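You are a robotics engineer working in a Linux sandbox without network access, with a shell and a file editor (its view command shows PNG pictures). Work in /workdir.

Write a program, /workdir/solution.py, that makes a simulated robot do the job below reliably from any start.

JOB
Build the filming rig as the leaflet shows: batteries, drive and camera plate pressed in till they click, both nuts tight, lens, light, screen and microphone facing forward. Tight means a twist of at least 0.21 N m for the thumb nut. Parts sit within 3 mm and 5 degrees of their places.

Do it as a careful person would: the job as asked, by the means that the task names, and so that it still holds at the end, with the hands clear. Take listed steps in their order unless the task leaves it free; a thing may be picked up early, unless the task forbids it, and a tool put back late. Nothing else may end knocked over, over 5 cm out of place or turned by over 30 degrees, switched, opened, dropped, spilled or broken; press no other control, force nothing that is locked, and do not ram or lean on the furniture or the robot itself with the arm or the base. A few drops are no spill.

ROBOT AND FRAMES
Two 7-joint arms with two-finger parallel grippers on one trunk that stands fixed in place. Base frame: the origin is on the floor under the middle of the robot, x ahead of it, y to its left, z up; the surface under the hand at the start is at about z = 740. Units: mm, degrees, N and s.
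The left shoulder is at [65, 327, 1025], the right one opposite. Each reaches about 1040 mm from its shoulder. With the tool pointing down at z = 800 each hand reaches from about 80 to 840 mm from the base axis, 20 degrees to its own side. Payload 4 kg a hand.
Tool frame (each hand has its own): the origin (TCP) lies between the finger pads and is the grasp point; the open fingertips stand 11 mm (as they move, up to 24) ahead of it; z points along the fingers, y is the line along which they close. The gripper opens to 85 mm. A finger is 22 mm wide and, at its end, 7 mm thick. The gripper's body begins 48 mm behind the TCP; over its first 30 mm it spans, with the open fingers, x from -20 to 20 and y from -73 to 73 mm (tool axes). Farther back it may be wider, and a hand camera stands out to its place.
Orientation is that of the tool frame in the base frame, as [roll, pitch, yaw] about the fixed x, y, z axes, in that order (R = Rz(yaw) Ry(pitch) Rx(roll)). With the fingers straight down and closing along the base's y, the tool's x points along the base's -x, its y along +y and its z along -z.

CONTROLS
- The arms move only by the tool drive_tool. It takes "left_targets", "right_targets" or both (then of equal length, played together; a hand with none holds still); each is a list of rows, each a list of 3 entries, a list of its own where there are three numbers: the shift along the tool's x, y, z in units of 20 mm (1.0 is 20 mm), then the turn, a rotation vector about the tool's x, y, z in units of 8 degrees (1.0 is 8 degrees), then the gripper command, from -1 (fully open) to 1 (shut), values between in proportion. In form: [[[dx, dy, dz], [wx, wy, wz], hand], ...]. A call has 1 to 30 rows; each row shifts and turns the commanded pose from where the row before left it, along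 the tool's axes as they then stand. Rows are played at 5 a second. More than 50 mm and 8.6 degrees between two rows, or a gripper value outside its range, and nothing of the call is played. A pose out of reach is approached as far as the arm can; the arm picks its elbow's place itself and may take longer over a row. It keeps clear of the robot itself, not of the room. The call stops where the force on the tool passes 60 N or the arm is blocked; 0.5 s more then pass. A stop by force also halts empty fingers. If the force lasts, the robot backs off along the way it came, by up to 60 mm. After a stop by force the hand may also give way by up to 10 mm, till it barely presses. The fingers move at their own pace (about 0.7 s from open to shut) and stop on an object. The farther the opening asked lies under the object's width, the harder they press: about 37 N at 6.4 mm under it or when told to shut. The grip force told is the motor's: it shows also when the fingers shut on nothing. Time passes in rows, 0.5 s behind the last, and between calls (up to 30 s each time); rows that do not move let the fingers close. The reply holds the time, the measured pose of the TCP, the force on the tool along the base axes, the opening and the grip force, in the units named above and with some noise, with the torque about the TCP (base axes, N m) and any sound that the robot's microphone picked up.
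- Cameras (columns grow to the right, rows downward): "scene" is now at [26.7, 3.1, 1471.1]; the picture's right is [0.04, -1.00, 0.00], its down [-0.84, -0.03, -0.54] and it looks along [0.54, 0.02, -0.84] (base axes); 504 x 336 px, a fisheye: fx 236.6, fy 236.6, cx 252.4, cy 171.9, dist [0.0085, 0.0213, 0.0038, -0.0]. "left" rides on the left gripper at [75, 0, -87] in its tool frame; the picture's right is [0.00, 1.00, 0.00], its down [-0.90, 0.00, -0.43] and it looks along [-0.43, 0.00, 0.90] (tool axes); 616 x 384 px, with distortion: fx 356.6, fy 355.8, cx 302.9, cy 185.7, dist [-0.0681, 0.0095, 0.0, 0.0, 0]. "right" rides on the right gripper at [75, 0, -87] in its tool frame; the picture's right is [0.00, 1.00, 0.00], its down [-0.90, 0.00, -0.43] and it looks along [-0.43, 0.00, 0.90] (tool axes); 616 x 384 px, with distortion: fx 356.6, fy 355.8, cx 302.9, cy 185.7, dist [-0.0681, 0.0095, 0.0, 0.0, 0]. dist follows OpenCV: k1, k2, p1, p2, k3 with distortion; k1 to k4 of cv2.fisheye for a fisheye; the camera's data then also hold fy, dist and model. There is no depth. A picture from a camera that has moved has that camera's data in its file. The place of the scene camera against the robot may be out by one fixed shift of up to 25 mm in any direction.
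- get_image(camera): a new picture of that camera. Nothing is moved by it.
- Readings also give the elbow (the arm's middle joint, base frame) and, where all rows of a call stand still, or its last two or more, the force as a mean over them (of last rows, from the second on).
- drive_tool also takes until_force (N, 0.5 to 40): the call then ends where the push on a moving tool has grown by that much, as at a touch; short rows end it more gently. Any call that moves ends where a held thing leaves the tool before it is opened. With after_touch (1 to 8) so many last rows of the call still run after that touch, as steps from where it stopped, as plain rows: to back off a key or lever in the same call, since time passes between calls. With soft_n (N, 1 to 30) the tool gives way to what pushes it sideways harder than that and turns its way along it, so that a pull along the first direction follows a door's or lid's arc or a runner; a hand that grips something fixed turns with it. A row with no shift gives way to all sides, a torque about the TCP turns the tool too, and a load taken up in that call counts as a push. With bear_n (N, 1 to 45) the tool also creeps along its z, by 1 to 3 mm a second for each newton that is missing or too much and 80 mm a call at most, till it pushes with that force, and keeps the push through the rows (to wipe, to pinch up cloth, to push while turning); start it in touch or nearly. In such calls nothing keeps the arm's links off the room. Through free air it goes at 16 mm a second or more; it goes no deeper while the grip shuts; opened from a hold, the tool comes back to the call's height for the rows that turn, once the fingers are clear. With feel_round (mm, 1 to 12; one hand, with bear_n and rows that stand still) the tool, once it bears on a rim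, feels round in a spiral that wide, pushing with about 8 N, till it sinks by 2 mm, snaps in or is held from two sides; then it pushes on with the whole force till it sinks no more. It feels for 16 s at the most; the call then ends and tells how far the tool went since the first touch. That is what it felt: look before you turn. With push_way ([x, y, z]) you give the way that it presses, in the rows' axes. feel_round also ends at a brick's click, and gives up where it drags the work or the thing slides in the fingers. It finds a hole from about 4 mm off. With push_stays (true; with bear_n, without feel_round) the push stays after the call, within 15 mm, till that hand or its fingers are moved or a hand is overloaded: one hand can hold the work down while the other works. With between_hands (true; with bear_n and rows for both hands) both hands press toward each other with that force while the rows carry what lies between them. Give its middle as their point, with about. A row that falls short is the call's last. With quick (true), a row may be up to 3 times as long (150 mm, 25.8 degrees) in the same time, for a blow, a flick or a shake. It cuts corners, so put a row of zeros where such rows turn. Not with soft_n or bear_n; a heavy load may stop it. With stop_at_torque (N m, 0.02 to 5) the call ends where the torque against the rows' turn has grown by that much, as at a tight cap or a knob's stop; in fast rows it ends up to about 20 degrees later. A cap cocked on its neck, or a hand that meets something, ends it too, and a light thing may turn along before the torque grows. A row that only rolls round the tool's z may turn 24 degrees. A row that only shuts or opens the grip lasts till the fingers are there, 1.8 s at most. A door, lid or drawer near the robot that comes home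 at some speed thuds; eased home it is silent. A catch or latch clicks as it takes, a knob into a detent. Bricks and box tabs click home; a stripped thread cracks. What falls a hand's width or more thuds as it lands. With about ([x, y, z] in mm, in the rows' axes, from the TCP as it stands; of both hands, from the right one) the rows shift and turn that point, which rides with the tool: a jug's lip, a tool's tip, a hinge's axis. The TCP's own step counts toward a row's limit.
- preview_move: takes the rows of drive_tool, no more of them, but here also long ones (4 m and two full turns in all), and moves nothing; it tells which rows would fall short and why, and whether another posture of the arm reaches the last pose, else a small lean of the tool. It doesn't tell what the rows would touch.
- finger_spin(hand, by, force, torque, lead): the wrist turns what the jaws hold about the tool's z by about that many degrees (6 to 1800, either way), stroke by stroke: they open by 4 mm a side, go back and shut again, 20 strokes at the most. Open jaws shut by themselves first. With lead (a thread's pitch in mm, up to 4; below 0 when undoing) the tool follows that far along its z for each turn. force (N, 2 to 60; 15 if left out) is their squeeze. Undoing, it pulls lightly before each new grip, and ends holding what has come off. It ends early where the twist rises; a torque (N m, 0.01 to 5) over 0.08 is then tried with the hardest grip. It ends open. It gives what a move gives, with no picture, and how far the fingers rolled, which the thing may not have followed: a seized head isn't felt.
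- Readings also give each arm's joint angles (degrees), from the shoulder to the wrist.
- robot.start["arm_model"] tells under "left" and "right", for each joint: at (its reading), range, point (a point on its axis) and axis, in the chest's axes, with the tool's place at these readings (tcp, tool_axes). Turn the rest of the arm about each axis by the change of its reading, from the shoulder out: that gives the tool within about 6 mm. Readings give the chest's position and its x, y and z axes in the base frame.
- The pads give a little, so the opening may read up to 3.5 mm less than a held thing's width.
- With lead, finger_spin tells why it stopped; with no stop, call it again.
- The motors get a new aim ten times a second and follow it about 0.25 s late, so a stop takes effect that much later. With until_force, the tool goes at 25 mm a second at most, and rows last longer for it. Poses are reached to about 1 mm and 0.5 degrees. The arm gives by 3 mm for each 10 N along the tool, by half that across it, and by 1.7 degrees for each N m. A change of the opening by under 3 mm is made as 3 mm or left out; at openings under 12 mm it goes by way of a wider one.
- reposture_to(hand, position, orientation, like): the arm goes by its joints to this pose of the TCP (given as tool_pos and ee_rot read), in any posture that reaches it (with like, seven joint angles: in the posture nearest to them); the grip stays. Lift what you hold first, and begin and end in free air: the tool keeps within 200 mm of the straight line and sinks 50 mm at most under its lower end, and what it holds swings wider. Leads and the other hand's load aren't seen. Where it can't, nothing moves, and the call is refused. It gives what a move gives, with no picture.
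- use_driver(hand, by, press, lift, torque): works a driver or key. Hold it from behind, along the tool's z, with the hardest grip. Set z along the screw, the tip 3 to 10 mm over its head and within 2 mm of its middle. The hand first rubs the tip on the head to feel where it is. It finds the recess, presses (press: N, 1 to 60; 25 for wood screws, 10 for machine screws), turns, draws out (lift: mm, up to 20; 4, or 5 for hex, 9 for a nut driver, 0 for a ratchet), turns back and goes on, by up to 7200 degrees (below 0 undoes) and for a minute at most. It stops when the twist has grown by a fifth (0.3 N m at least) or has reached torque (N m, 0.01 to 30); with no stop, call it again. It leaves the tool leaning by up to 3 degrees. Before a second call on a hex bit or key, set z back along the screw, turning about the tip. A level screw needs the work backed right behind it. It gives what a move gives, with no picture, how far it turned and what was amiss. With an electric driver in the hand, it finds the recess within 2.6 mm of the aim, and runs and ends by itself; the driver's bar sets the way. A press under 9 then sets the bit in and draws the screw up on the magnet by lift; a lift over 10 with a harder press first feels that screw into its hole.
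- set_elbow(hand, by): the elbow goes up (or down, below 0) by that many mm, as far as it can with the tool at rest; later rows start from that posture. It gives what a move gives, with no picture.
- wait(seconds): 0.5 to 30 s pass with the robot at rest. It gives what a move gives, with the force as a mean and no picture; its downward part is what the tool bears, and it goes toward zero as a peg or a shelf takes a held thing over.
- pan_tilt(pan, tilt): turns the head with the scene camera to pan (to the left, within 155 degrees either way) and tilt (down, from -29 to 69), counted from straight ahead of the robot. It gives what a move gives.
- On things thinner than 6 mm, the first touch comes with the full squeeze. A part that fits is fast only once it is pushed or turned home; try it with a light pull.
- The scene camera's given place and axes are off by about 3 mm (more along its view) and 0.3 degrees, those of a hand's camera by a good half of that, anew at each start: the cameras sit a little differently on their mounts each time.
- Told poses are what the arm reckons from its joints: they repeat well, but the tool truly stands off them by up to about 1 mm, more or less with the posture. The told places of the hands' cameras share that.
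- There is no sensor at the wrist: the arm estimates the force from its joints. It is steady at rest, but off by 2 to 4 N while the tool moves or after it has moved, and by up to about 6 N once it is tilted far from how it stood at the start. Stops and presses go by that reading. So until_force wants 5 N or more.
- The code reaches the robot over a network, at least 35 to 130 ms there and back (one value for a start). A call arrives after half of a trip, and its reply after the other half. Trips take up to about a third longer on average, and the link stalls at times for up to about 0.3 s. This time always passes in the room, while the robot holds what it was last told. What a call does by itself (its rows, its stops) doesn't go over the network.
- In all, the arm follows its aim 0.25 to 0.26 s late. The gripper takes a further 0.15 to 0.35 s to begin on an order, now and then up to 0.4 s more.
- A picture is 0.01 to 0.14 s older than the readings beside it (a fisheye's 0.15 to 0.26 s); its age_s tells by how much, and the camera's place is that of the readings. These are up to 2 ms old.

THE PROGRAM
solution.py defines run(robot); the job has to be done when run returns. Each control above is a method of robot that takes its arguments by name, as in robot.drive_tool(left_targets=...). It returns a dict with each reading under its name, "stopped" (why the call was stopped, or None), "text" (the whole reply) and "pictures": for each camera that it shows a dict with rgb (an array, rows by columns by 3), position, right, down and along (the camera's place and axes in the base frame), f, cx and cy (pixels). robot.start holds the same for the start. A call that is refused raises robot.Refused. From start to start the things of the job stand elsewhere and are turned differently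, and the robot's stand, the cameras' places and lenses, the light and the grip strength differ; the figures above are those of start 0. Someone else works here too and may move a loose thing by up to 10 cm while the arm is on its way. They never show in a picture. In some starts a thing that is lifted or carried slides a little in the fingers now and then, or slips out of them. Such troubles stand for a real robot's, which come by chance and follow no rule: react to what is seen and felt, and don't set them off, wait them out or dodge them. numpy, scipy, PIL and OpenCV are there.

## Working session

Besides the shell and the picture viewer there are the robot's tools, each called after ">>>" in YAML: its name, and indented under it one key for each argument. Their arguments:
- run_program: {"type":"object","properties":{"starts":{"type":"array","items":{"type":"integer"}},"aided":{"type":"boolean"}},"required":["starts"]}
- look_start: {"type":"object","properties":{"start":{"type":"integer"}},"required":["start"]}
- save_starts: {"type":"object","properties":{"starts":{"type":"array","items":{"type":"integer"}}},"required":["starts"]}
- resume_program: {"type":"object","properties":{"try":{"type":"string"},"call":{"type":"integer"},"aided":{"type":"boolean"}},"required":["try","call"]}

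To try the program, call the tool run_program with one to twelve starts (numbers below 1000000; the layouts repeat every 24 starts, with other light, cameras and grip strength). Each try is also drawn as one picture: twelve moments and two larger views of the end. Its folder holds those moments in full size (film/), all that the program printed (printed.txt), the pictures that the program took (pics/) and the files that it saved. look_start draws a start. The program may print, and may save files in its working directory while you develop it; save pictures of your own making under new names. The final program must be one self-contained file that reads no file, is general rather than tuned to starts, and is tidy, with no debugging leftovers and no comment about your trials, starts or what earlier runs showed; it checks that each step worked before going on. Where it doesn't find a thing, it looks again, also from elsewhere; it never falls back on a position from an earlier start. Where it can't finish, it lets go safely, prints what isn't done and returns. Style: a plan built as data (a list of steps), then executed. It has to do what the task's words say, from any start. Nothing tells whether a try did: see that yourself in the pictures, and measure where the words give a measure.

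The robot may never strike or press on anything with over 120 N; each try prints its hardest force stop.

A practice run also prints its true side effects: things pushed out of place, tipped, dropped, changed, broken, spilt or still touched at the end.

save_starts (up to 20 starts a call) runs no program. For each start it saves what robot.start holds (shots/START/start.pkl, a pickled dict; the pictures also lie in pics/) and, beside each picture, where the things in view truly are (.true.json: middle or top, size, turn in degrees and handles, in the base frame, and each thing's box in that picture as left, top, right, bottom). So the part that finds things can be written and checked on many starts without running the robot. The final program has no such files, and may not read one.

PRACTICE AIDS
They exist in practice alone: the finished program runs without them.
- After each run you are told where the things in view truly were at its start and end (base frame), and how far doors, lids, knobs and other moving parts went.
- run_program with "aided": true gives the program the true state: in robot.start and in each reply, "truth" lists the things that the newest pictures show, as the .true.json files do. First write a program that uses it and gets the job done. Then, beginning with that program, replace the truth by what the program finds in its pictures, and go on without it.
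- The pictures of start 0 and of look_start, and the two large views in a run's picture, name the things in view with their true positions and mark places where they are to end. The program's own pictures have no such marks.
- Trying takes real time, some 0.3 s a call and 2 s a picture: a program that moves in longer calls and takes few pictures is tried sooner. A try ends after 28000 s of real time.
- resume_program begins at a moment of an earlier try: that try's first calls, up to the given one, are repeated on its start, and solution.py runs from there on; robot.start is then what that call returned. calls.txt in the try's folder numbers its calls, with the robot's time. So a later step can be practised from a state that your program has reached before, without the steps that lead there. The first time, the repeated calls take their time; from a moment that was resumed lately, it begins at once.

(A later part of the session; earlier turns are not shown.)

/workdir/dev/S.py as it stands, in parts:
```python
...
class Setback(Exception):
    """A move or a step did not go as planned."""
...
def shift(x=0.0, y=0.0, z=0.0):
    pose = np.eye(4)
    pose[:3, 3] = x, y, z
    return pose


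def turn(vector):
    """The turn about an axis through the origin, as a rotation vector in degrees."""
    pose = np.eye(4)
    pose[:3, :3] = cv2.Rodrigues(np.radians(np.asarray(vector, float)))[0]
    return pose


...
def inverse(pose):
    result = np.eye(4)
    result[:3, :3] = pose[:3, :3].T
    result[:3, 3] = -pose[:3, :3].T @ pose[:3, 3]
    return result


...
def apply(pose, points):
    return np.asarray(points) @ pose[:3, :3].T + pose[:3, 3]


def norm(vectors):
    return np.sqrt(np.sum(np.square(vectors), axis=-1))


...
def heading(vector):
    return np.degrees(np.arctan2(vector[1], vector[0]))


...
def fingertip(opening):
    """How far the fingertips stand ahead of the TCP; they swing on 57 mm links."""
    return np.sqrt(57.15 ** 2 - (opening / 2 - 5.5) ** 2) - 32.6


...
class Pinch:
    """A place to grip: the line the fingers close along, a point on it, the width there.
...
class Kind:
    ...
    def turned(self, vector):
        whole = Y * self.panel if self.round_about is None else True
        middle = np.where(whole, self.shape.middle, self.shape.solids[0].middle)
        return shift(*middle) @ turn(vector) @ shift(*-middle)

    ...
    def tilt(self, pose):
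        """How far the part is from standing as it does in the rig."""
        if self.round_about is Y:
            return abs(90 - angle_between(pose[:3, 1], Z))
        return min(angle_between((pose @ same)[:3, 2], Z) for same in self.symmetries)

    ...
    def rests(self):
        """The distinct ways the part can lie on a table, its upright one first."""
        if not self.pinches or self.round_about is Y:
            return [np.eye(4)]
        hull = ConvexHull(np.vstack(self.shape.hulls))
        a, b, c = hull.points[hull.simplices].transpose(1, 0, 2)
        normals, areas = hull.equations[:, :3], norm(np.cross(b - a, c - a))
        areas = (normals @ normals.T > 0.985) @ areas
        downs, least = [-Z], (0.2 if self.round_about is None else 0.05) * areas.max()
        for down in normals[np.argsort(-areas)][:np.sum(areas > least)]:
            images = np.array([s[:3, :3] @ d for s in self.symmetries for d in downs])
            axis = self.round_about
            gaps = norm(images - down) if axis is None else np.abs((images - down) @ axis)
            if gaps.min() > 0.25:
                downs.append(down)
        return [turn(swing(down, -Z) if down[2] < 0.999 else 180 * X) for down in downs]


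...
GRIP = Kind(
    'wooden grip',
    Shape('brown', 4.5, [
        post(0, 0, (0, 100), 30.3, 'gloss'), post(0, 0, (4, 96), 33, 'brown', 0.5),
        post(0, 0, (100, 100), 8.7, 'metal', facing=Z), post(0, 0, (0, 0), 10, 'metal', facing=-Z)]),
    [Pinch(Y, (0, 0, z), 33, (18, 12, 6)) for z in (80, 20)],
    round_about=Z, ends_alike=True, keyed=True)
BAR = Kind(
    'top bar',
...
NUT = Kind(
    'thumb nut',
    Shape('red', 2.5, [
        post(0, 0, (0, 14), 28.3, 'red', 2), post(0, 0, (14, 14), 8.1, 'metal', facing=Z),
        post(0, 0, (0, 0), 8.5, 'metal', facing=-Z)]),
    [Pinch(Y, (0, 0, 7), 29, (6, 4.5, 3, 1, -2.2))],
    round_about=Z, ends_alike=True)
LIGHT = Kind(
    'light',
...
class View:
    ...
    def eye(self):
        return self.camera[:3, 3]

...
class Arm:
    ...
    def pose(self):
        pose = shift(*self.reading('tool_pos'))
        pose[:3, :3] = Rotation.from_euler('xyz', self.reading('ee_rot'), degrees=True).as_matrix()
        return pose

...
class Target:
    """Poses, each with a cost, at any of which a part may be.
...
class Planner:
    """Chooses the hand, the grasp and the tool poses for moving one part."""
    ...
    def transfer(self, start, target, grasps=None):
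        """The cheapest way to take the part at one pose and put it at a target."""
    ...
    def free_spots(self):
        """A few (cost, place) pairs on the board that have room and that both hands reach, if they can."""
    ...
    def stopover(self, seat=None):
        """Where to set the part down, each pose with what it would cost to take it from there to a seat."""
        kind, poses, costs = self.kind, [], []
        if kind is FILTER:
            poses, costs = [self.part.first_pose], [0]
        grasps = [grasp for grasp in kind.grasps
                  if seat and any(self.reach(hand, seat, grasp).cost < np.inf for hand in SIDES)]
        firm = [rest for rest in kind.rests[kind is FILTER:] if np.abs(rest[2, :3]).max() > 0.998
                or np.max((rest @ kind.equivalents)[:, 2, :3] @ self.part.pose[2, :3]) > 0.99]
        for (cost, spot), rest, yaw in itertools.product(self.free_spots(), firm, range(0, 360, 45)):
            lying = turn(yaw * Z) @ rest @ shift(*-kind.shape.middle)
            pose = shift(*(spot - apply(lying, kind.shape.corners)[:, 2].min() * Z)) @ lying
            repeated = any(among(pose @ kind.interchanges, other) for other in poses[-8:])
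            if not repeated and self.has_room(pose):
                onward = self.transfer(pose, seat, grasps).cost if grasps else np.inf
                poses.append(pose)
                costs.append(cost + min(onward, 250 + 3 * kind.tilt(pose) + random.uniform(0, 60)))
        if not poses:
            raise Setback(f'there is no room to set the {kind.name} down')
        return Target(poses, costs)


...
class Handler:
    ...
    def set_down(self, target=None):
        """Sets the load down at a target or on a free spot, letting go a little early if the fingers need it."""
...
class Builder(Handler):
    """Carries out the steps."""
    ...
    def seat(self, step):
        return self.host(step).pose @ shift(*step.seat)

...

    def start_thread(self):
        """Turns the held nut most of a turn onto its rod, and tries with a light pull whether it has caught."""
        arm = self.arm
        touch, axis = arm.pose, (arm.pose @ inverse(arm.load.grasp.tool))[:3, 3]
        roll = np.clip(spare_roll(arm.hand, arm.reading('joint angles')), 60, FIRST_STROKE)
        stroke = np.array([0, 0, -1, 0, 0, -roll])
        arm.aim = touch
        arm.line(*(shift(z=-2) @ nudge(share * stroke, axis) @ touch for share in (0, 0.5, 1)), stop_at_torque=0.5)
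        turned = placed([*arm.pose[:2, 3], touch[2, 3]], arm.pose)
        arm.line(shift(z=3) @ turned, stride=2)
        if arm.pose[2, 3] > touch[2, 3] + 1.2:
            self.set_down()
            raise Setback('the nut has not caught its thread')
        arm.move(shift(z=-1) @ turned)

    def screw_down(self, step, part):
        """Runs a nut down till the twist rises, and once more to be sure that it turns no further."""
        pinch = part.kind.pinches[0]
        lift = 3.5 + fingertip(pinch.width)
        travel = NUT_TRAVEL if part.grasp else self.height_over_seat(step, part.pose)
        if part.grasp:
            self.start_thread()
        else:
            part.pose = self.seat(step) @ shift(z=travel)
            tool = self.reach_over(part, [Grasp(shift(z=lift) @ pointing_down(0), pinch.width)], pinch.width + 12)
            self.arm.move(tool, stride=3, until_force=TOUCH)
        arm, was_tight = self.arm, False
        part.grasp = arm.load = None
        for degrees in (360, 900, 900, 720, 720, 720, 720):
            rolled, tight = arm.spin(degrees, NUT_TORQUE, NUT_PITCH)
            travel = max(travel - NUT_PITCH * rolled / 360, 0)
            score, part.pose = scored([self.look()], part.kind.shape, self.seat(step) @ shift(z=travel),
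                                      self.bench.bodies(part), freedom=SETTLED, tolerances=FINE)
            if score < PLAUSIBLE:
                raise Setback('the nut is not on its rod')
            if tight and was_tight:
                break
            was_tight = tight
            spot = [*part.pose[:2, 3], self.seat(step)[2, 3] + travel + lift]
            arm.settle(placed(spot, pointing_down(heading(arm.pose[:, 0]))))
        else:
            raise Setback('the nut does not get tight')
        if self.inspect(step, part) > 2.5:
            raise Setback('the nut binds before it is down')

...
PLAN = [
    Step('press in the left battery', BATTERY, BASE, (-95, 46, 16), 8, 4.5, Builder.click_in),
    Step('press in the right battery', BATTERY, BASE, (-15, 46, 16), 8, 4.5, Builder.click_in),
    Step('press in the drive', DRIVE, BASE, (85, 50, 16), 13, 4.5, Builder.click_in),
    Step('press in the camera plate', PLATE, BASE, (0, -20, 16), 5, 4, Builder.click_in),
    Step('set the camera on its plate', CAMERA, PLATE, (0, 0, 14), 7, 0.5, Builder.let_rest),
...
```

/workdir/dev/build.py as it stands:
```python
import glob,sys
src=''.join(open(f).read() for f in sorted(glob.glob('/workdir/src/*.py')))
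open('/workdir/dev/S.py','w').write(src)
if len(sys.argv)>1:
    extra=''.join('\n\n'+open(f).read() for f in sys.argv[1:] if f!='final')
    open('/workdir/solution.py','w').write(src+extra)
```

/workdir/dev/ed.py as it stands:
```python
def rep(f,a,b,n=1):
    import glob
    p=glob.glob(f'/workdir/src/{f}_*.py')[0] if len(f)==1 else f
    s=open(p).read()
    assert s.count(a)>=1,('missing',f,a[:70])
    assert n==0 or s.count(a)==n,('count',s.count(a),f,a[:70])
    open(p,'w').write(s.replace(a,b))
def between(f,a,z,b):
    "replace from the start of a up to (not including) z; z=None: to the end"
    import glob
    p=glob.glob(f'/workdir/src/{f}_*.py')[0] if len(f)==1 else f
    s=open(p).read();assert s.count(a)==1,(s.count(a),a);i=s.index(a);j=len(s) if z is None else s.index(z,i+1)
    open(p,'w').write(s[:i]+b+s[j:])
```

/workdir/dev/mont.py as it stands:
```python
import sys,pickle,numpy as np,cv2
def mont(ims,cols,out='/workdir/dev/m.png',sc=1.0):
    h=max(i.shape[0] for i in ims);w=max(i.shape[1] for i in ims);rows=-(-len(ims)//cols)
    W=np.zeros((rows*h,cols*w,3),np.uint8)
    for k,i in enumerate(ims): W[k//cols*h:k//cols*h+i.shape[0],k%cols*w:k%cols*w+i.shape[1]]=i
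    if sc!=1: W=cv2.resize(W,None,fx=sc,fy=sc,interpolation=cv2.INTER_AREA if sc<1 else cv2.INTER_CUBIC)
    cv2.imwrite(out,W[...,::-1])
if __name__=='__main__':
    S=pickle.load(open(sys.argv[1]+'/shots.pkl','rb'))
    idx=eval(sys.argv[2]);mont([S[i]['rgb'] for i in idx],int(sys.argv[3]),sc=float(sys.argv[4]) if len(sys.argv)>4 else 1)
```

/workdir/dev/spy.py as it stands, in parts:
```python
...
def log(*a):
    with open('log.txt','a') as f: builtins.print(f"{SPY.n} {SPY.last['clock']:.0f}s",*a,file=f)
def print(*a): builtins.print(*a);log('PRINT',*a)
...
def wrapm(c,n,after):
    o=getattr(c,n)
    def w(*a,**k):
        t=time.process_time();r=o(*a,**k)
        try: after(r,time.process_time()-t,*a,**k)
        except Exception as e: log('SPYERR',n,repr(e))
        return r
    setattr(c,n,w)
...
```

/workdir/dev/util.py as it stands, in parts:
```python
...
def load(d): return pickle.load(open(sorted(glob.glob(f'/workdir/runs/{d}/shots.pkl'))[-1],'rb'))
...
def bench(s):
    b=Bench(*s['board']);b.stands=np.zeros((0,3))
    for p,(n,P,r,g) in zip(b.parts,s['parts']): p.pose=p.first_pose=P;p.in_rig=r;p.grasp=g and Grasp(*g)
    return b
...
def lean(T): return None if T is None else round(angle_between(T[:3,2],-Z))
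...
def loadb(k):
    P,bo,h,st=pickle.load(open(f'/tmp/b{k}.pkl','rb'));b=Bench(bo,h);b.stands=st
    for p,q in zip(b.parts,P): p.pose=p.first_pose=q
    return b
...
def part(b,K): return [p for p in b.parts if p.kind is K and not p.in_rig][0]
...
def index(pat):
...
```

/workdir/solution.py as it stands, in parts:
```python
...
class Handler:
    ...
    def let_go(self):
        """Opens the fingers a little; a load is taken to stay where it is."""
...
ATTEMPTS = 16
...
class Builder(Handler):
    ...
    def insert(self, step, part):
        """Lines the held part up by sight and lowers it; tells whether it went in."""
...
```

View /workdir/dev/m.png

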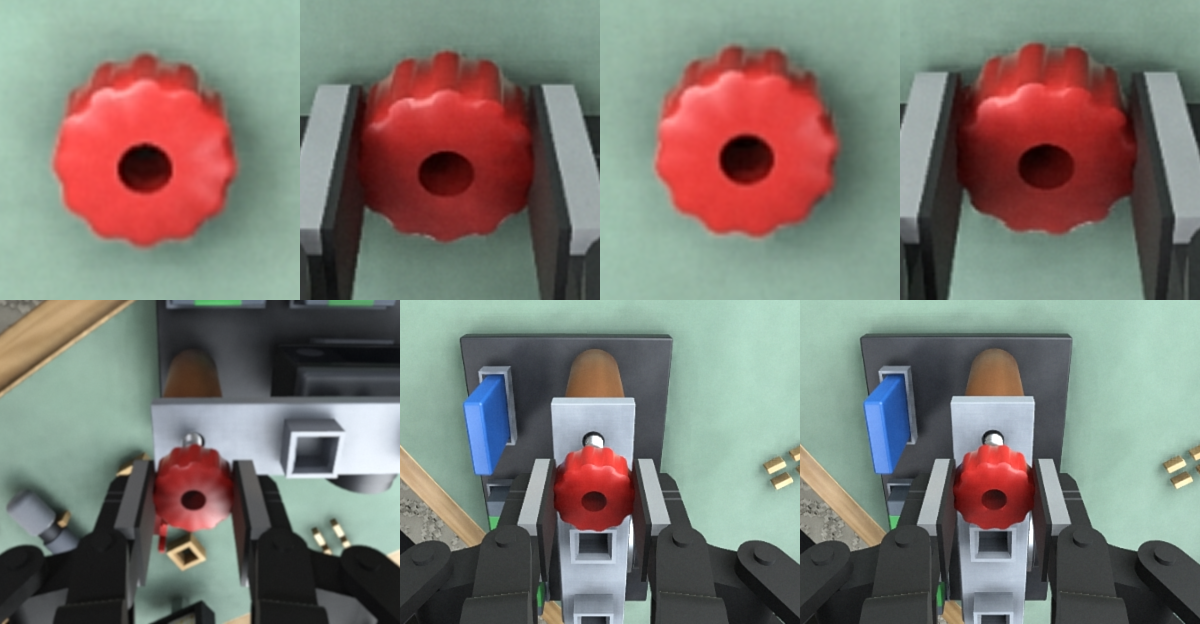

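```bash
cd /workdir/dev; grep -l "not caught" ../runs/*/printed.txt | while read f; do echo $f $(grep -c "not caught" $f); done; echo; grep -l "thumb nut: stopped.*left the tool\|thumb nut slipped" ../runs/*/printed.txt | wc -l; cat flip.py; cat upend.py; cat ../src/f_motion.py
```

```text
../runs/028_start237/printed.txt 14

10
from util import *
rng=np.random.default_rng(int(sys.argv[1]));only=sys.argv[2:] 
files=sorted(glob.glob('/tmp/b*.pkl'));done=set()
for i,st in enumerate(PLAN):
    K=st.kind
    if K in done or only and not any(o in K.name for o in only): continue
    done.add(K)
    for rest in K.rests[1:]+[turn(180*Y)]*(K in (DRIVE,NUT)):
        b=loadb(files[rng.integers(len(files))][6:-4]);B=Builder.__new__(Builder);B.bench=b;got=[];B.take=got.append
        for s2 in PLAN[:i]: q=part(b,s2.kind);q.pose=B.seat(s2);q.in_rig=True
        p=part(b,K)
        for q in b.parts:
            if q.kind is K and q is not p: q.pose=None
        pl=Planner(b,p);spots=pl.free_spots()
        for _ in range(50):
            ly=turn(rng.uniform(0,360)*Z)@rest@shift(*-K.shape.middle);p.pose=shift(*(spots[rng.integers(len(spots))][1]-apply(ly,K.shape.corners)[:,2].min()*Z))@ly
            if pl.has_room(p.pose): break
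        out=[];t0=time.time()
        for k in range(5):
            try: so=B.fetch(st,STOPOVER_COST*(1+3*k))
            except Setback as e: out.append('FAIL '+str(e)[-20:]);break
            t=got[-1];r=Planner(b,p).reach(t.hand,so or B.target(st),t.grasp);p.pose=r.tool@inverse(t.grasp.tool)
            out.append(f"w{t.grasp.width:.0f} {lean(t.pick.tool)}>{lean(r.tool)} c{t.cost:.0f} t{K.tilt(p.pose):.0f} up{p.pose[2,2]:.0f}")
            if not so: break
        else: out=out[-1:]+['LOOP']
        print(K.name,rest[2,:3].round(1),'|',' | '.join(out),f'{time.time()-t0:.0f}s',flush=True)
_co3=Builder.carry_out
def w(s,step):
    if s.bench.board is not None:
        if not hasattr(s,'dice'): s.dice=int(abs(s.bench.board[0,3])*100)%4
        if (s.dice,step.title) in ((0,'press in the drive'),(1,'tighten the right thumb nut')):
            for p in s.loose(step): p.pose=p.pose@p.kind.turned(180*Y);print('UPEND',p.kind.name)
    return _co3(s,step)
Builder.carry_out=w


# ------------------------------------------------------------------------------ motion

UPPER_ARM, FOREARM, WRIST_TO_TCP = 420.8, 314.4, 309.5
EASY_STRETCH, FULL_STRETCH = 715.0, 728.0
SIDES = {'left': 1, 'right': -1}
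WIDE_OPEN = 85.0
TOUCH = 7.0


def shoulder(hand):
    return np.array([60.0, 330.0 * SIDES[hand], 1025.0])


def to_wrist(hand, tool):
    return tool[:3, 3] - WRIST_TO_TCP * tool[:3, 2] - shoulder(hand)


def posture(hand, tool):
    """The joint angles that reach a tool pose with the elbow at its highest."""
    wrist = to_wrist(hand, tool)
    stretch, bearing, side = norm(wrist), heading(wrist), SIDES[hand]
    cosines = [(UPPER_ARM ** 2 + stretch ** 2 - FOREARM ** 2) / (2 * UPPER_ARM * stretch),
               (stretch ** 2 - UPPER_ARM ** 2 - FOREARM ** 2) / (2 * UPPER_ARM * FOREARM)]
    rise, bend = np.degrees(np.arccos(np.clip(cosines, -1, 1)))
    pitch = np.degrees(np.arccos(wrist[2] / stretch)) - rise
    rest = turn(-(pitch + bend) * Y) @ turn(-bearing * Z) @ tool
    twist, nod, roll = heading(rest[:, 2]), np.degrees(np.arccos(np.clip(rest[2, 2], -1, 1))), -heading(rest[2])
    return np.array([-side * bearing, pitch, 0.0, bend, side * twist, nod, side * roll])


def strain(hand, tool):
    """How awkward a tool pose is for the arm; infinite where it is out of reach."""
    joints, stretch = posture(hand, tool), norm(to_wrist(hand, tool))
    spare = np.array([(stretch - 250) / 3, (FULL_STRETCH - stretch) / 2, 72 - joints[0], 120 + joints[0],
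                      120 - abs(joints[4]), 113 - joints[5], joints[5] - 4, 165 - abs(joints[6])])
    return np.inf if spare.min() < 0 else 30 * np.sum(np.exp(-spare / 7))


def spare_roll(hand, joints):
    """How far the wrist can still roll clockwise."""
    return 155 - SIDES[hand] * joints[6]


def within_reach(hand, tool, stretch=EASY_STRETCH):
    """The tool pose, moved level toward the shoulder as far as it has to be."""
    wrist = to_wrist(hand, tool)
    outward = wrist * [1, 1, 0]
    excess = norm(outward) - np.sqrt(max(stretch ** 2 - wrist[2] ** 2, 0))
    return shift(*(-max(excess, 0) * unit(outward))) @ tool


def raised(hand, tool, height, upward=Z):
    """The pose as straight over a tool pose as the arm can make it."""
    return within_reach(hand, shift(*(height * upward)) @ tool, FULL_STRETCH)


def about_wrist(tool, vector):
    return nudge(np.append(0 * Z, vector), apply(tool, -WRIST_TO_TCP * Z)) @ tool


def righted(tool, share=1.0):
    return about_wrist(tool, share * swing(tool[:3, 2], -Z))


def eased(hand, tool, inward=0.0):
    """The tool pose drawn inward and within reach, and turned upright about the wrist as far as it has to be."""
    tool = within_reach(hand, shift(*(-inward * unit(to_wrist(hand, tool) * [1, 1, 0]))) @ tool)
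    poses = (righted(tool, share) for share in np.linspace(0, 1, 9))
    return next((pose for pose in poses if strain(hand, pose) < np.inf), tool)


class Arm:
    """One arm with its gripper, its camera and its load.

    aim is the pose that the rows have commanded. The sounds of catches are added to the list sounds.
    """

    def __init__(self, robot, hand, sounds):
        self.robot, self.hand, self.sounds, self.reply = robot, hand, sounds, robot.start
        self.aim, self.opening, self.load = self.pose, min(self.width, WIDE_OPEN), None
        picture, camera = robot.start['pictures'][hand], np.eye(4)
        camera[:3] = np.column_stack([picture[key] for key in ('right', 'down', 'along', 'position')])
        self.mount = inverse(self.pose) @ placed(camera[:3, 3], turn(turn_of(camera)))
        self.parking = shift(380, 520 * SIDES[hand], 1200) @ pointing_down(90 * SIDES[hand])

    def reading(self, name):
        return np.array(self.reply[f'{self.hand}_{name}'], float)

    @property
    def pose(self):
        pose = shift(*self.reading('tool_pos'))
        pose[:3, :3] = Rotation.from_euler('xyz', self.reading('ee_rot'), degrees=True).as_matrix()
        return pose

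    @property
    def width(self):
        return float(self.reading('grip_width'))

    def holds(self, width):
        return max(1.5, width - 4.5) < self.width < width + 3

    def command(self, control, **arguments):
        """Calls one of the robot's controls; tells whether it ran without a stop."""
        try:
            self.reply = getattr(self.robot, control)(**arguments)
        except self.robot.Refused as refusal:
            raise Setback(f'{control} was refused: {refusal}') from refusal
        self.aim = self.pose
        self.sounds.extend(re.findall('snap|click|pop', ' '.join(re.findall('heard:.*', self.reply['text']))))
        return not self.reply['stopped']

    def row(self, move=np.eye(4)):
        return [(move[:3, 3] / 20).tolist(), (turn_of(move) / 8).tolist(), 1 - 2 * self.opening / WIDE_OPEN]

    def play(self, rows, **options):
        return all(self.command('drive_tool', **{f'{self.hand}_targets': rows[first:first + 30]}, **options)
                   for first in range(0, len(rows), 30))

    def line(self, *goals, stride=40.0, **options):
        """Moves straight through poses, by stride mm a row; tells whether nothing stopped it."""
        poses = [self.aim]
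        for goal in goals:
            start = poses[-1]
            way, twist = goal[:3, 3] - start[:3, 3], turn_of(inverse(start) @ goal)
            count = int(max(norm(way) / stride, norm(twist) / min(stride, 8))) + 1
            poses += [shift(*(k / count * way)) @ start @ turn(k / count * twist) for k in range(1, count + 1)]
        arrived = self.play([self.row(inverse(a) @ b) for a, b in zip(poses, poses[1:])], **options)
        if arrived:
            self.aim = goals[-1]
        return arrived

    def move(self, *goals, **options):
        """Like line, where nothing should be in the way. It makes up for what an earlier push left over."""
        for _ in range(2):
            if not self.line(*goals, **options):
                raise Setback(self.reply['stopped'])
            if close_to(self.pose, self.aim, 4, 3):
                return
            self.aim, goals = self.pose, goals[-1:]
        if not close_to(self.pose, goals[-1], 15, 5):
            raise Setback(f'the {self.hand} arm fell short')

    def settle(self, goal):
        """Moves to a near pose and takes out what the joints' friction leaves over."""
        self.move(goal)
        for _ in range(2):
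            if not close_to(self.pose, goal, 0.6, 0.3):
                miss = inverse(self.pose) @ goal
                self.move(self.aim @ shift(*(0.6 * miss[:3, 3])) @ turn(0.8 * turn_of(miss)))
                self.aim = goal

    def reposture(self, goal, bound_for):
        """Moves by the joints, if there is a way, ending with the elbow up and the wrist ready for a later pose."""
        joints = [*posture(self.hand, goal)[:6].tolist(), float(posture(self.hand, bound_for)[6])]
        orientation = Rotation.from_matrix(goal[:3, :3]).as_euler('xyz', degrees=True)
        try:
            arrived = self.command('reposture_to', hand=self.hand, position=goal[:3, 3].tolist(),
                                   orientation=orientation.tolist(), like=joints)
        except Setback:
            return False
        if not arrived:
            raise Setback(self.reply['stopped'])
        self.aim = goal
        return True

    def swing_to(self, goal, bound_for=None):
        """Moves through free air by the joints, if need be between easier poses, or else straight."""
        for _ in range(2):
            for stage in (goal, eased(self.hand, goal, 50), eased(self.hand, goal, 120), righted(goal)):
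                if self.reposture(stage, stage if bound_for is None else bound_for):
                    if stage is not goal:
                        self.move(goal)
                    return
            self.move(eased(self.hand, righted(self.aim), (norm(to_wrist(self.hand, self.aim)) - 520) / 2))
        self.move(righted(goal), goal)

    def bear_down(self, force, way=0 * X, **options):
        """Presses straight down, and keeps pressing along a level way if one is given."""
        count = max(4, round(norm(way) / 2))
        row = self.row(shift(*(way @ self.aim[:3, :3] / count)))
        self.play([row] * count, bear_n=force, push_way=(-self.aim[2, :3]).tolist(), **options)

    def spin(self, degrees, torque, lead):
        """Turns a nut in strokes. Returns how far the fingers rolled, and whether the twist rose to torque."""
        self.command('finger_spin', hand=self.hand, by=degrees, force=20, torque=torque, lead=lead)
        self.opening, stop = self.width, self.reply['stopped'] or ''
        if stop and 'twist' not in stop:
            raise Setback(stop)
        return self.reply['fingers rolled'], 'rose to the torque' in stop

    def set_opening(self, opening):
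        self.opening = float(np.clip(opening, 0, WIDE_OPEN))
        self.play([self.row()] * 2)

    def look(self):
        self.line(self.aim)
        picture = self.robot.get_image(camera=self.hand)['pictures'][self.hand]
        return View(picture, self.pose, self.width, self.mount)
```

```bash
cd /workdir/dev; cat > e1.py <<'EOF'
from ed import *
rep('c', "    round_about=Z, ends_alike=True)\n", "    round_about=Z, ends_alike=True, keyed=True)\n")
EOF
python3 e1.py; python3 build.py; python3 - <<'EOF'
from util import *
print([r[2,:3] for r in NUT.rests], [r[2,:3] for r in GRIP.rests]); print(len(NUT.grasps), NUT.shape.middle, fingertip(29), fingertip(14))
for g in NUT.grasps:
    if abs(lean(g.tool)-45)<1 or abs(lean(g.tool)-135)<1: print(lean(g.tool), g.cost, g.tool[:3,2], apply(g.tool,fingertip(29)*Z))
EOF
timeout 400 python3 flip.py 1 nut
```

```text
[array([0., 0., 1.]), array([ 0.46, -0.89,  0.  ])] [array([0., 0., 1.]), array([ 0.46, -0.89,  0.  ])]
240 [0. 0. 7.] 23.836889531582088 24.53031156925367
45 0.0 [ 0.71 -0.   -0.71] [ 4.24 -0.    2.76]
45 22.0 [ 0.71 -0.   -0.71] [ 3.18 -0.    3.82]
45 44.0 [ 0.71 -0.   -0.71] [ 2.12 -0.    4.88]
45 66.0 [ 0.71 -0.   -0.71] [ 0.71 -0.    6.29]
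45 88.0 [ 0.71 -0.   -0.71] [-1.56  0.    8.56]
135 0.0 [ 0.71 -0.    0.71] [ 4.24 -0.   11.24]
135 22.0 [ 0.71 -0.    0.71] [ 3.18 -0.   10.18]
135 44.0 [ 0.71 -0.    0.71] [ 2.12 -0.    9.12]
135 66.0 [ 0.71 -0.    0.71] [ 0.71 -0.    7.71]
135 88.0 [ 0.71 -0.    0.71] [-1.56  0.    5.44]
135 0.0 [-0.71 -0.    0.71] [-4.24 -0.   11.24]
135 22.0 [-0.71 -0.    0.71] [-3.18 -0.   10.18]
135 44.0 [-0.71 -0.    0.71] [-2.12 -0.    9.12]
135 66.0 [-0.71 -0.    0.71] [-0.71 -0.    7.71]
135 88.0 [-0.71 -0.    0.71] [1.56 0.   5.44]
45 0.0 [-0.71 -0.   -0.71] [-4.24 -0.    2.76]
45 22.0 [-0.71 -0.   -0.71] [-3.18 -0.    3.82]
45 44.0 [-0.71 -0.   -0.71] [-2.12 -0.    4.88]
45 66.0 [-0.71 -0.   -0.71] [-0.71 -0.    6.29]
45 88.0 [-0.71 -0.   -0.71] [1.56 0.   8.56]
45 0.0 [-0.71  0.   -0.71] [-4.24  0.    2.76]
45 22.0 [-0.71  0.   -0.71] [-3.18  0.    3.82]
45 44.0 [-0.71  0.   -0.71] [-2.12  0.    4.88]
45 66.0 [-0.71  0.   -0.71] [-0.71  0.    6.29]
45 88.0 [-0.71  0.   -0.71] [ 1.56 -0.    8.56]
135 0.0 [-0.71  0.    0.71] [-4.24  0.   11.24]
135 22.0 [-0.71  0.    0.71] [-3.18  0.   10.18]
135 44.0 [-0.71  0.    0.71] [-2.12  0.    9.12]
135 66.0 [-0.71  0.    0.71] [-0.71  0.    7.71]
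135 88.0 [-0.71  0.    0.71] [ 1.56 -0.    5.44]
135 0.0 [0.71 0.   0.71] [ 4.24  0.   11.24]
135 22.0 [0.71 0.   0.71] [ 3.18  0.   10.18]
135 44.0 [0.71 0.   0.71] [2.12 0.   9.12]
135 66.0 [0.71 0.   0.71] [0.71 0.   7.71]
135 88.0 [0.71 0.   0.71] [-1.56 -0.    5.44]
45 0.0 [ 0.71  0.   -0.71] [4.24 0.   2.76]
45 22.0 [ 0.71  0.   -0.71] [3.18 0.   3.82]
45 44.0 [ 0.71  0.   -0.71] [2.12 0.   4.88]
45 66.0 [ 0.71  0.   -0.71] [0.71 0.   6.29]
45 88.0 [ 0.71  0.   -0.71] [-1.56 -0.    8.56]
thumb nut [ 0.5 -0.9  0. ] | w29 2>2 c1182 t90 up0 | LOOP 35sTraceback (most recent call last):
  File "/workdir/dev/flip.py", line 20, in <module>
    try: so=B.fetch(st,STOPOVER_COST*(1+3*k))
            ~~~~~~~^^^^^^^^^^^^^^^^^^^^^^^^^^
  File "/workdir/dev/S.py", line 1793, in fetch
    self.draw_out(random.choice(planners))
    ~~~~~~~~~~~~~^^^^^^^^^^^^^^^^^^^^^^^^^
  File "/workdir/dev/S.py", line 1917, in draw_out
    self.touch_top(part, skin[np.argmax(skin[:, 2] - norm((skin - skin.mean(axis=0))[:, :2]) / 4)])
    ~~~~~~~~~~~~~~^^^^^^^^^^^^^^^^^^^^^^^^^^^^^^^^^^^^^^^^^^^^^^^^^^^^^^^^^^^^^^^^^^^^^^^^^^^^^^^^^
  File "/workdir/dev/S.py", line 1909, in touch_top
    tool = self.poise(part, spot, gap)
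  File "/workdir/dev/S.py", line 1905, in poise
    return self.reach_over(part, pokes, gap)
           ~~~~~~~~~~~~~~~^^^^^^^^^^^^^^^^^^
  File "/workdir/dev/S.py", line 1890, in reach_over
    hand, reach = min(((hand, planner.reach(hand, target, grasp)) for hand in SIDES for grasp in grasps),
                  ~~~^^^^^^^^^^^^^^^^^^^^^^^^^^^^^^^^^^^^^^^^^^^^^^^^^^^^^^^^^^^^^^^^^^^^^^^^^^^^^^^^^^^^
                      key=lambda option: option[1].cost + 10 * (option[0] != self.arm.hand))
                      ^^^^^^^^^^^^^^^^^^^^^^^^^^^^^^^^^^^^^^^^^^^^^^^^^^^^^^^^^^^^^^^^^^^^^^
  File "/workdir/dev/S.py", line 1891, in <lambda>
    key=lambda option: option[1].cost + 10 * (option[0] != self.arm.hand))
                                                           ^^^^^^^^
AttributeError: 'Builder' object has no attribute 'arm'
```

```bash
cd /workdir/dev; cat > e1.py <<'EOF'
from ed import *
rep('c', "    [Pinch(Y, (0, 0, 7), 29, (6, 4.5, 3, 1, -2.2))],\n", "    [Pinch(Y, (0, 0, 7), 29, (6, 4.5, 3, 1)), *(Pinch(Y, (0, 0, z), 29, (6.8,), 88) for z in (0.4, 13.6))],\n")
rep('c', '''        if not self.pinches or self.round_about is Y:
            return [np.eye(4)]
''', '''        if not self.pinches or self.round_about is not None:
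            return [np.eye(4)] + [turn(90 * X)] * (self.round_about is Z)
''')
rep('c', '''        downs, least = [-Z], (0.2 if self.round_about is None else 0.05) * areas.max()
        for down in normals[np.argsort(-areas)][:np.sum(areas > least)]:
            images = np.array([s[:3, :3] @ d for s in self.symmetries for d in downs])
            axis = self.round_about
            gaps = norm(images - down) if axis is None else np.abs((images - down) @ axis)
            if gaps.min() > 0.25:
                downs.append(down)
''', '''        downs = [-Z]
        for down in normals[np.argsort(-areas)][:np.sum(areas > 0.2 * areas.max())]:
            images = np.array([s[:3, :3] @ d for s in self.symmetries for d in downs])
            if norm(images - down).min() > 0.25:
                downs.append(down)
''')
rep('i', '''    def start_thread(self):
''', '''    def start_thread(self, part):
''')
rep('i', "(arm.pose @ inverse(arm.load.grasp.tool))[:3, 3]", "(arm.pose @ inverse(part.grasp.tool))[:3, 3]")
rep('i', '''            self.set_down()
            raise Setback('the nut has not caught its thread')
''', '''            self.set_down()
            part.pose = part.last_pose @ NUT.turned(180 * Y)
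            raise Setback('the nut has not caught its thread and has to be turned over')
''')
rep('i', "            self.start_thread()\n", "            self.start_thread(part)\n")
EOF
python3 e1.py; python3 build.py; for s in 1 2 3; do timeout 180 python3 flip.py $s nut grip 2>&1 | tail -4; done
```

```text
wooden grip [0. 1. 0.] | w33 30>60 c150 t0 up1 16s
thumb nut [0. 1. 0.] | w29 0>0 c577 t90 up0 | w29 0>0 c727 t90 up0 | w29 45>45 c597 t0 up1 | w29 0>0 c12 t0 up1 24s
thumb nut [-0.  0. -1.] | w29 45>45 c810 t90 up0 | w29 0>0 c736 t90 up0 | w29 45>45 c855 t0 up1 | w29 0>0 c15 t0 up1 27s
wooden grip [0. 1. 0.] | w33 30>60 c151 t0 up1 17s
thumb nut [0. 1. 0.] | w29 45>45 c296 t0 up1 | w29 0>0 c12 t0 up1 7s
thumb nut [-0.  0. -1.] | w29 30>60 c807 t90 up0 | w29 15>0 c742 t90 up0 | w29 45>45 c607 t0 up1 | w29 0>0 c12 t0 up1 24s
wooden grip [0. 1. 0.] | w33 30>60 c157 t0 up1 20s
thumb nut [0. 1. 0.] | w29 0>0 c576 t90 up0 | w29 0>0 c726 t90 up0 | w29 60>30 c586 t0 up1 | w29 0>0 c12 t0 up1 25s
thumb nut [-0.  0. -1.] | w29 30>60 c800 t90 up0 | w29 45>45 c447 t0 up1 | w29 0>0 c12 t0 up1 20s
```

```bash
cd /workdir/dev; cat > e1.py <<'EOF'
from ed import *
rep('g', "250 + 3 * kind.tilt(pose) + random.uniform(0, 60)", "250 + 3 * kind.tilt(pose) + 80 * pose[0, 2] + random.uniform(0, 60)")
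EOF
cat > fl2.sh <<'EOF'
export OMP_NUM_THREADS=1
(for s in 11 12 13 14 15; do timeout 100 python3 flip.py $s nut 2>&1 | tail -2; done > /tmp/f1.txt) &
(for s in 16 17 18 19 20; do timeout 100 python3 flip.py $s nut 2>&1 | tail -2; done > /tmp/f2.txt); wait
cat /tmp/f1.txt /tmp/f2.txt | grep -e '-1\.\]' | sed 's/w29 //g; s/ up[-01]*//g; s/thumb nut//'
EOF
bash fl2.sh; echo; python3 e1.py; python3 build.py; bash fl2.sh
```

```text
 [-0.  0. -1.] | 45>45 c1163 t0 | LOOP 43s
 [-0.  0. -1.] | 30>60 c796 t90 | 15>15 c761 t90 | 60>30 c583 t0 | 0>0 c12 t0 26s
 [-0.  0. -1.] | 45>45 c809 t90 | 45>45 c440 t0 | 0>0 c12 t0 18s
 [-0.  0. -1.] | 30>60 c806 t90 | 45>45 c441 t0 | 0>0 c12 t0 17s
 [-0.  0. -1.] | 45>45 c815 t90 | 0>0 c731 t90 | 0>0 c880 t90 | 45>45 c1012 t0 | 0>0 c12 t0 36s
 [-0.  0. -1.] | 45>45 c820 t90 | 0>0 c725 t90 | 45>45 c595 t0 | 0>0 c12 t0 26s
 [-0.  0. -1.] | 45>45 c808 t90 | 45>45 c443 t0 | 0>0 c12 t0 16s
 [-0.  0. -1.] | 0>0 c1185 t90 | LOOP 42s
 [-0.  0. -1.] | 30>60 c802 t90 | 45>45 c441 t0 | 0>0 c12 t0 16s
 [-0.  0. -1.] | 45>45 c815 t90 | 60>30 c434 t0 | 0>0 c13 t0 18s

 [-0.  0. -1.] | 0>0 c1112 t90 | LOOP 42s
 [-0.  0. -1.] | 30>60 c758 t90 | 45>45 c464 t0 | 0>0 c12 t0 19s
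 [-0.  0. -1.] | 45>45 c754 t90 | 45>45 c439 t0 | 0>0 c12 t0 17s
 [-0.  0. -1.] | 30>60 c751 t90 | 45>45 c446 t0 | 0>0 c12 t0 17s
 [-0.  0. -1.] | 45>45 c773 t90 | 0>0 c658 t90 | 0>0 c818 t90 | 45>45 c755 t0 | 0>0 c15 t0 37s
 [-0.  0. -1.] | 45>45 c768 t90 | 0>0 c656 t90 | 45>45 c620 t0 | 0>0 c12 t0 26s
 [-0.  0. -1.] | 45>45 c769 t90 | 45>45 c443 t0 | 0>0 c12 t0 16s
 [-0.  0. -1.] | 30>60 c812 t90 | 45>45 c440 t0 | 0>0 c12 t0 18s
 [-0.  0. -1.] | 45>45 c775 t90 | 60>30 c438 t0 | 0>0 c12 t0 18s
 [-0.  0. -1.] | 45>45 c784 t90 | 45>45 c465 t0 | 0>0 c13 t0 19s
```

```bash
cd /workdir/dev; cat > t.py <<'EOF'
from util import *
for k in (50,62):
  b=loadb(k);B=Builder.__new__(Builder);B.bench=b
  for s2 in PLAN[:9]: q=part(b,s2.kind);q.pose=B.seat(s2);q.in_rig=True
  p=part(b,NUT);pl=Planner(b,p);spots=pl.free_spots()
  flat=Target([shift(*s)@np.eye(4) for c,s in spots],[0]*6)
  for c,s in spots[:4]:
    out=[]
    for yaw in range(0,360,45):
        ly=turn(yaw*Z)@NUT.rests[1]@shift(*-NUT.shape.middle);P=shift(*(s-apply(ly,NUT.shape.corners)[:,2].min()*Z))@ly
        t=pl.transfer(P,flat);out.append(f"{heading(P[:3,2]):.0f}:{t.cost:.0f}"+(f"{t.hand[0]}{lean(t.pick.tool)}" if t.part else ''))
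    print(k,s[:2].round(),round(c),*out,flush=True)
EOF
python3 t.py
```

```text
50 [555. 101.] 1 -90:inf -45:218r30 -0:229l30 45:214l60 90:197l60 135:210r60 180:213r60 -135:198l60
50 [507. 177.] 7 -90:215r30 -45:217l30 -0:217l30 45:200l60 90:208l60 135:230r30 180:221r30 -135:216l30
50 [580. 177.] 11 -90:215r30 -45:225l30 -0:233l30 45:inf 90:195l60 135:220l30 180:204r60 -135:203l60
50 [652. 177.] 13 -90:inf -45:inf -0:inf 45:inf 90:216l30 135:243l30 180:196r60 -135:194l60
62 [531. 124.] 3 -90:inf -45:inf -0:inf 45:226l30 90:202l60 135:220r30 180:216r60 -135:204l60
62 [555. 225.] 10 -90:215r30 -45:inf -0:220l30 45:inf 90:196l60 135:220l30 180:212r60 -135:217l30
62 [628. 225.] 12 -90:inf -45:273l30 -0:inf 45:inf 90:216l30 135:219l30 180:200r60 -135:212l60
62 [701. 225.] 13 -90:221l30 -45:inf -0:inf 45:inf 90:216l30 135:inf 180:196r60 -135:inf
```

```bash
cd /workdir/dev; sed -e 's/out=\[\];t0=time.time()/out=[];t0=time.time();print("   seat",B.seat(st)[:3,3].round(),"direct grasps",sum(any(pl.reach(h,B.target(st),g).cost<np.inf for h in SIDES) for g in K.grasps))/' -e 's/else: out=out\[-1:\]+/else: out=out+/' -e "s/up{p.pose\[2,2\]:.0f}/h{heading(p.pose[:3,2]):.0f} {p.pose[:2,3].round()}/" flip.py > t.py; timeout 200 python3 t.py 11 nut | tail -2
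```

```text
   seat [415.  71. 871.] direct grasps 12
thumb nut [-0.  0. -1.] | w29 45>45 c789 t90 h180 [360. 177.] | w29 0>0 c658 t90 h180 [578.  77.] | w29 0>0 c809 t90 h180 [578. -73.] | w29 0>0 c958 t90 h180 [602.   2.] | w29 0>0 c1127 t90 h180 [578.  77.] | LOOP 54s
```

```bash
cd /workdir/dev; cat > e1.py <<'EOF'
from ed import *
rep('g', "250 + 3 * kind.tilt(pose) + 80 * pose[0, 2] + random.uniform(0, 60)", "250 + 3 * kind.tilt(pose) + random.uniform(0, 60)")
rep('g', '''                onward = self.transfer(pose, seat, grasps).cost if grasps else np.inf
''', '''                onward = self.transfer(pose, seat, grasps).cost if grasps else np.inf
                if grasps and kind is NUT and kind.tilt(pose) > 45:
                    onward = self.transfer(pose, Target([shift(*spot)], [100])).cost
''')
rep('g', '''        """Where to set the part down, each pose with what it would cost to take it from there to a seat."""
''', '''        """Where to set the part down, each pose with what it would cost to take it from there to a seat.

        A nut is turned over by way of its rim, from where it has to be laid flat first.
        """
''')
EOF
python3 e1.py; python3 build.py; sed -i 's/timeout 100/timeout 110/g; s/| grep -e .*\]. |/|/' fl2.sh; bash fl2.sh
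```

```text
 [0. 1. 0.] | 60>30 c288 t0 | 0>0 c12 t0 64s
 [0. 1. 0.] | 45>45 c295 t0 | 0>0 c13 t0 50s
 [0. 1. 0.] | 45>45 c301 t0 | 0>0 c13 t0 47s
 [0. 1. 0.] | 0>0 c359 t90 | 60>30 c440 t0 | 0>0 c12 t0 99s
 [0. 1. 0.] | 60>30 c295 t0 | 0>0 c13 t0 49s
 [0. 1. 0.] | 60>30 c284 t0 | 0>0 c13 t0 47s
```

```bash
cd /workdir/dev; cat > nutflip.py <<'EOF'
def quick(s,step,part):
    if part.grasp: s.start_thread(part);print('CAUGHT');s.let_go()
PLAN[8].finish=PLAN[9].finish=quick
PLAN[:]=PLAN[8:10];ATTEMPTS=12
_loose=Builder.loose;UP=set()
def w(s,step):
    nuts=[p for p in s.bench.parts if p.kind is NUT];p=nuts[PLAN.index(step)]
    if p not in UP and p.pose is not None: UP.add(p);p.pose=p.pose@NUT.turned(180*Y);print('UPEND')
    return [q for q in _loose(s,step) if q is p]
Builder.loose=w
wrapm(Handler,'set_down',lambda r,t,s,*a: log('   set_down',[(apply(p.pose,NUT.shape.middle).round(),p.pose[:3,2].round(1)) for p in UP if p.pose is not None]))
EOF
python3 build.py spy.py nutflip.py; timeout 100 python3 -c "
import sys;sys.path.insert(0,'/workdir');import solution;print(len(solution.PLAN))"
```

```text
2
```

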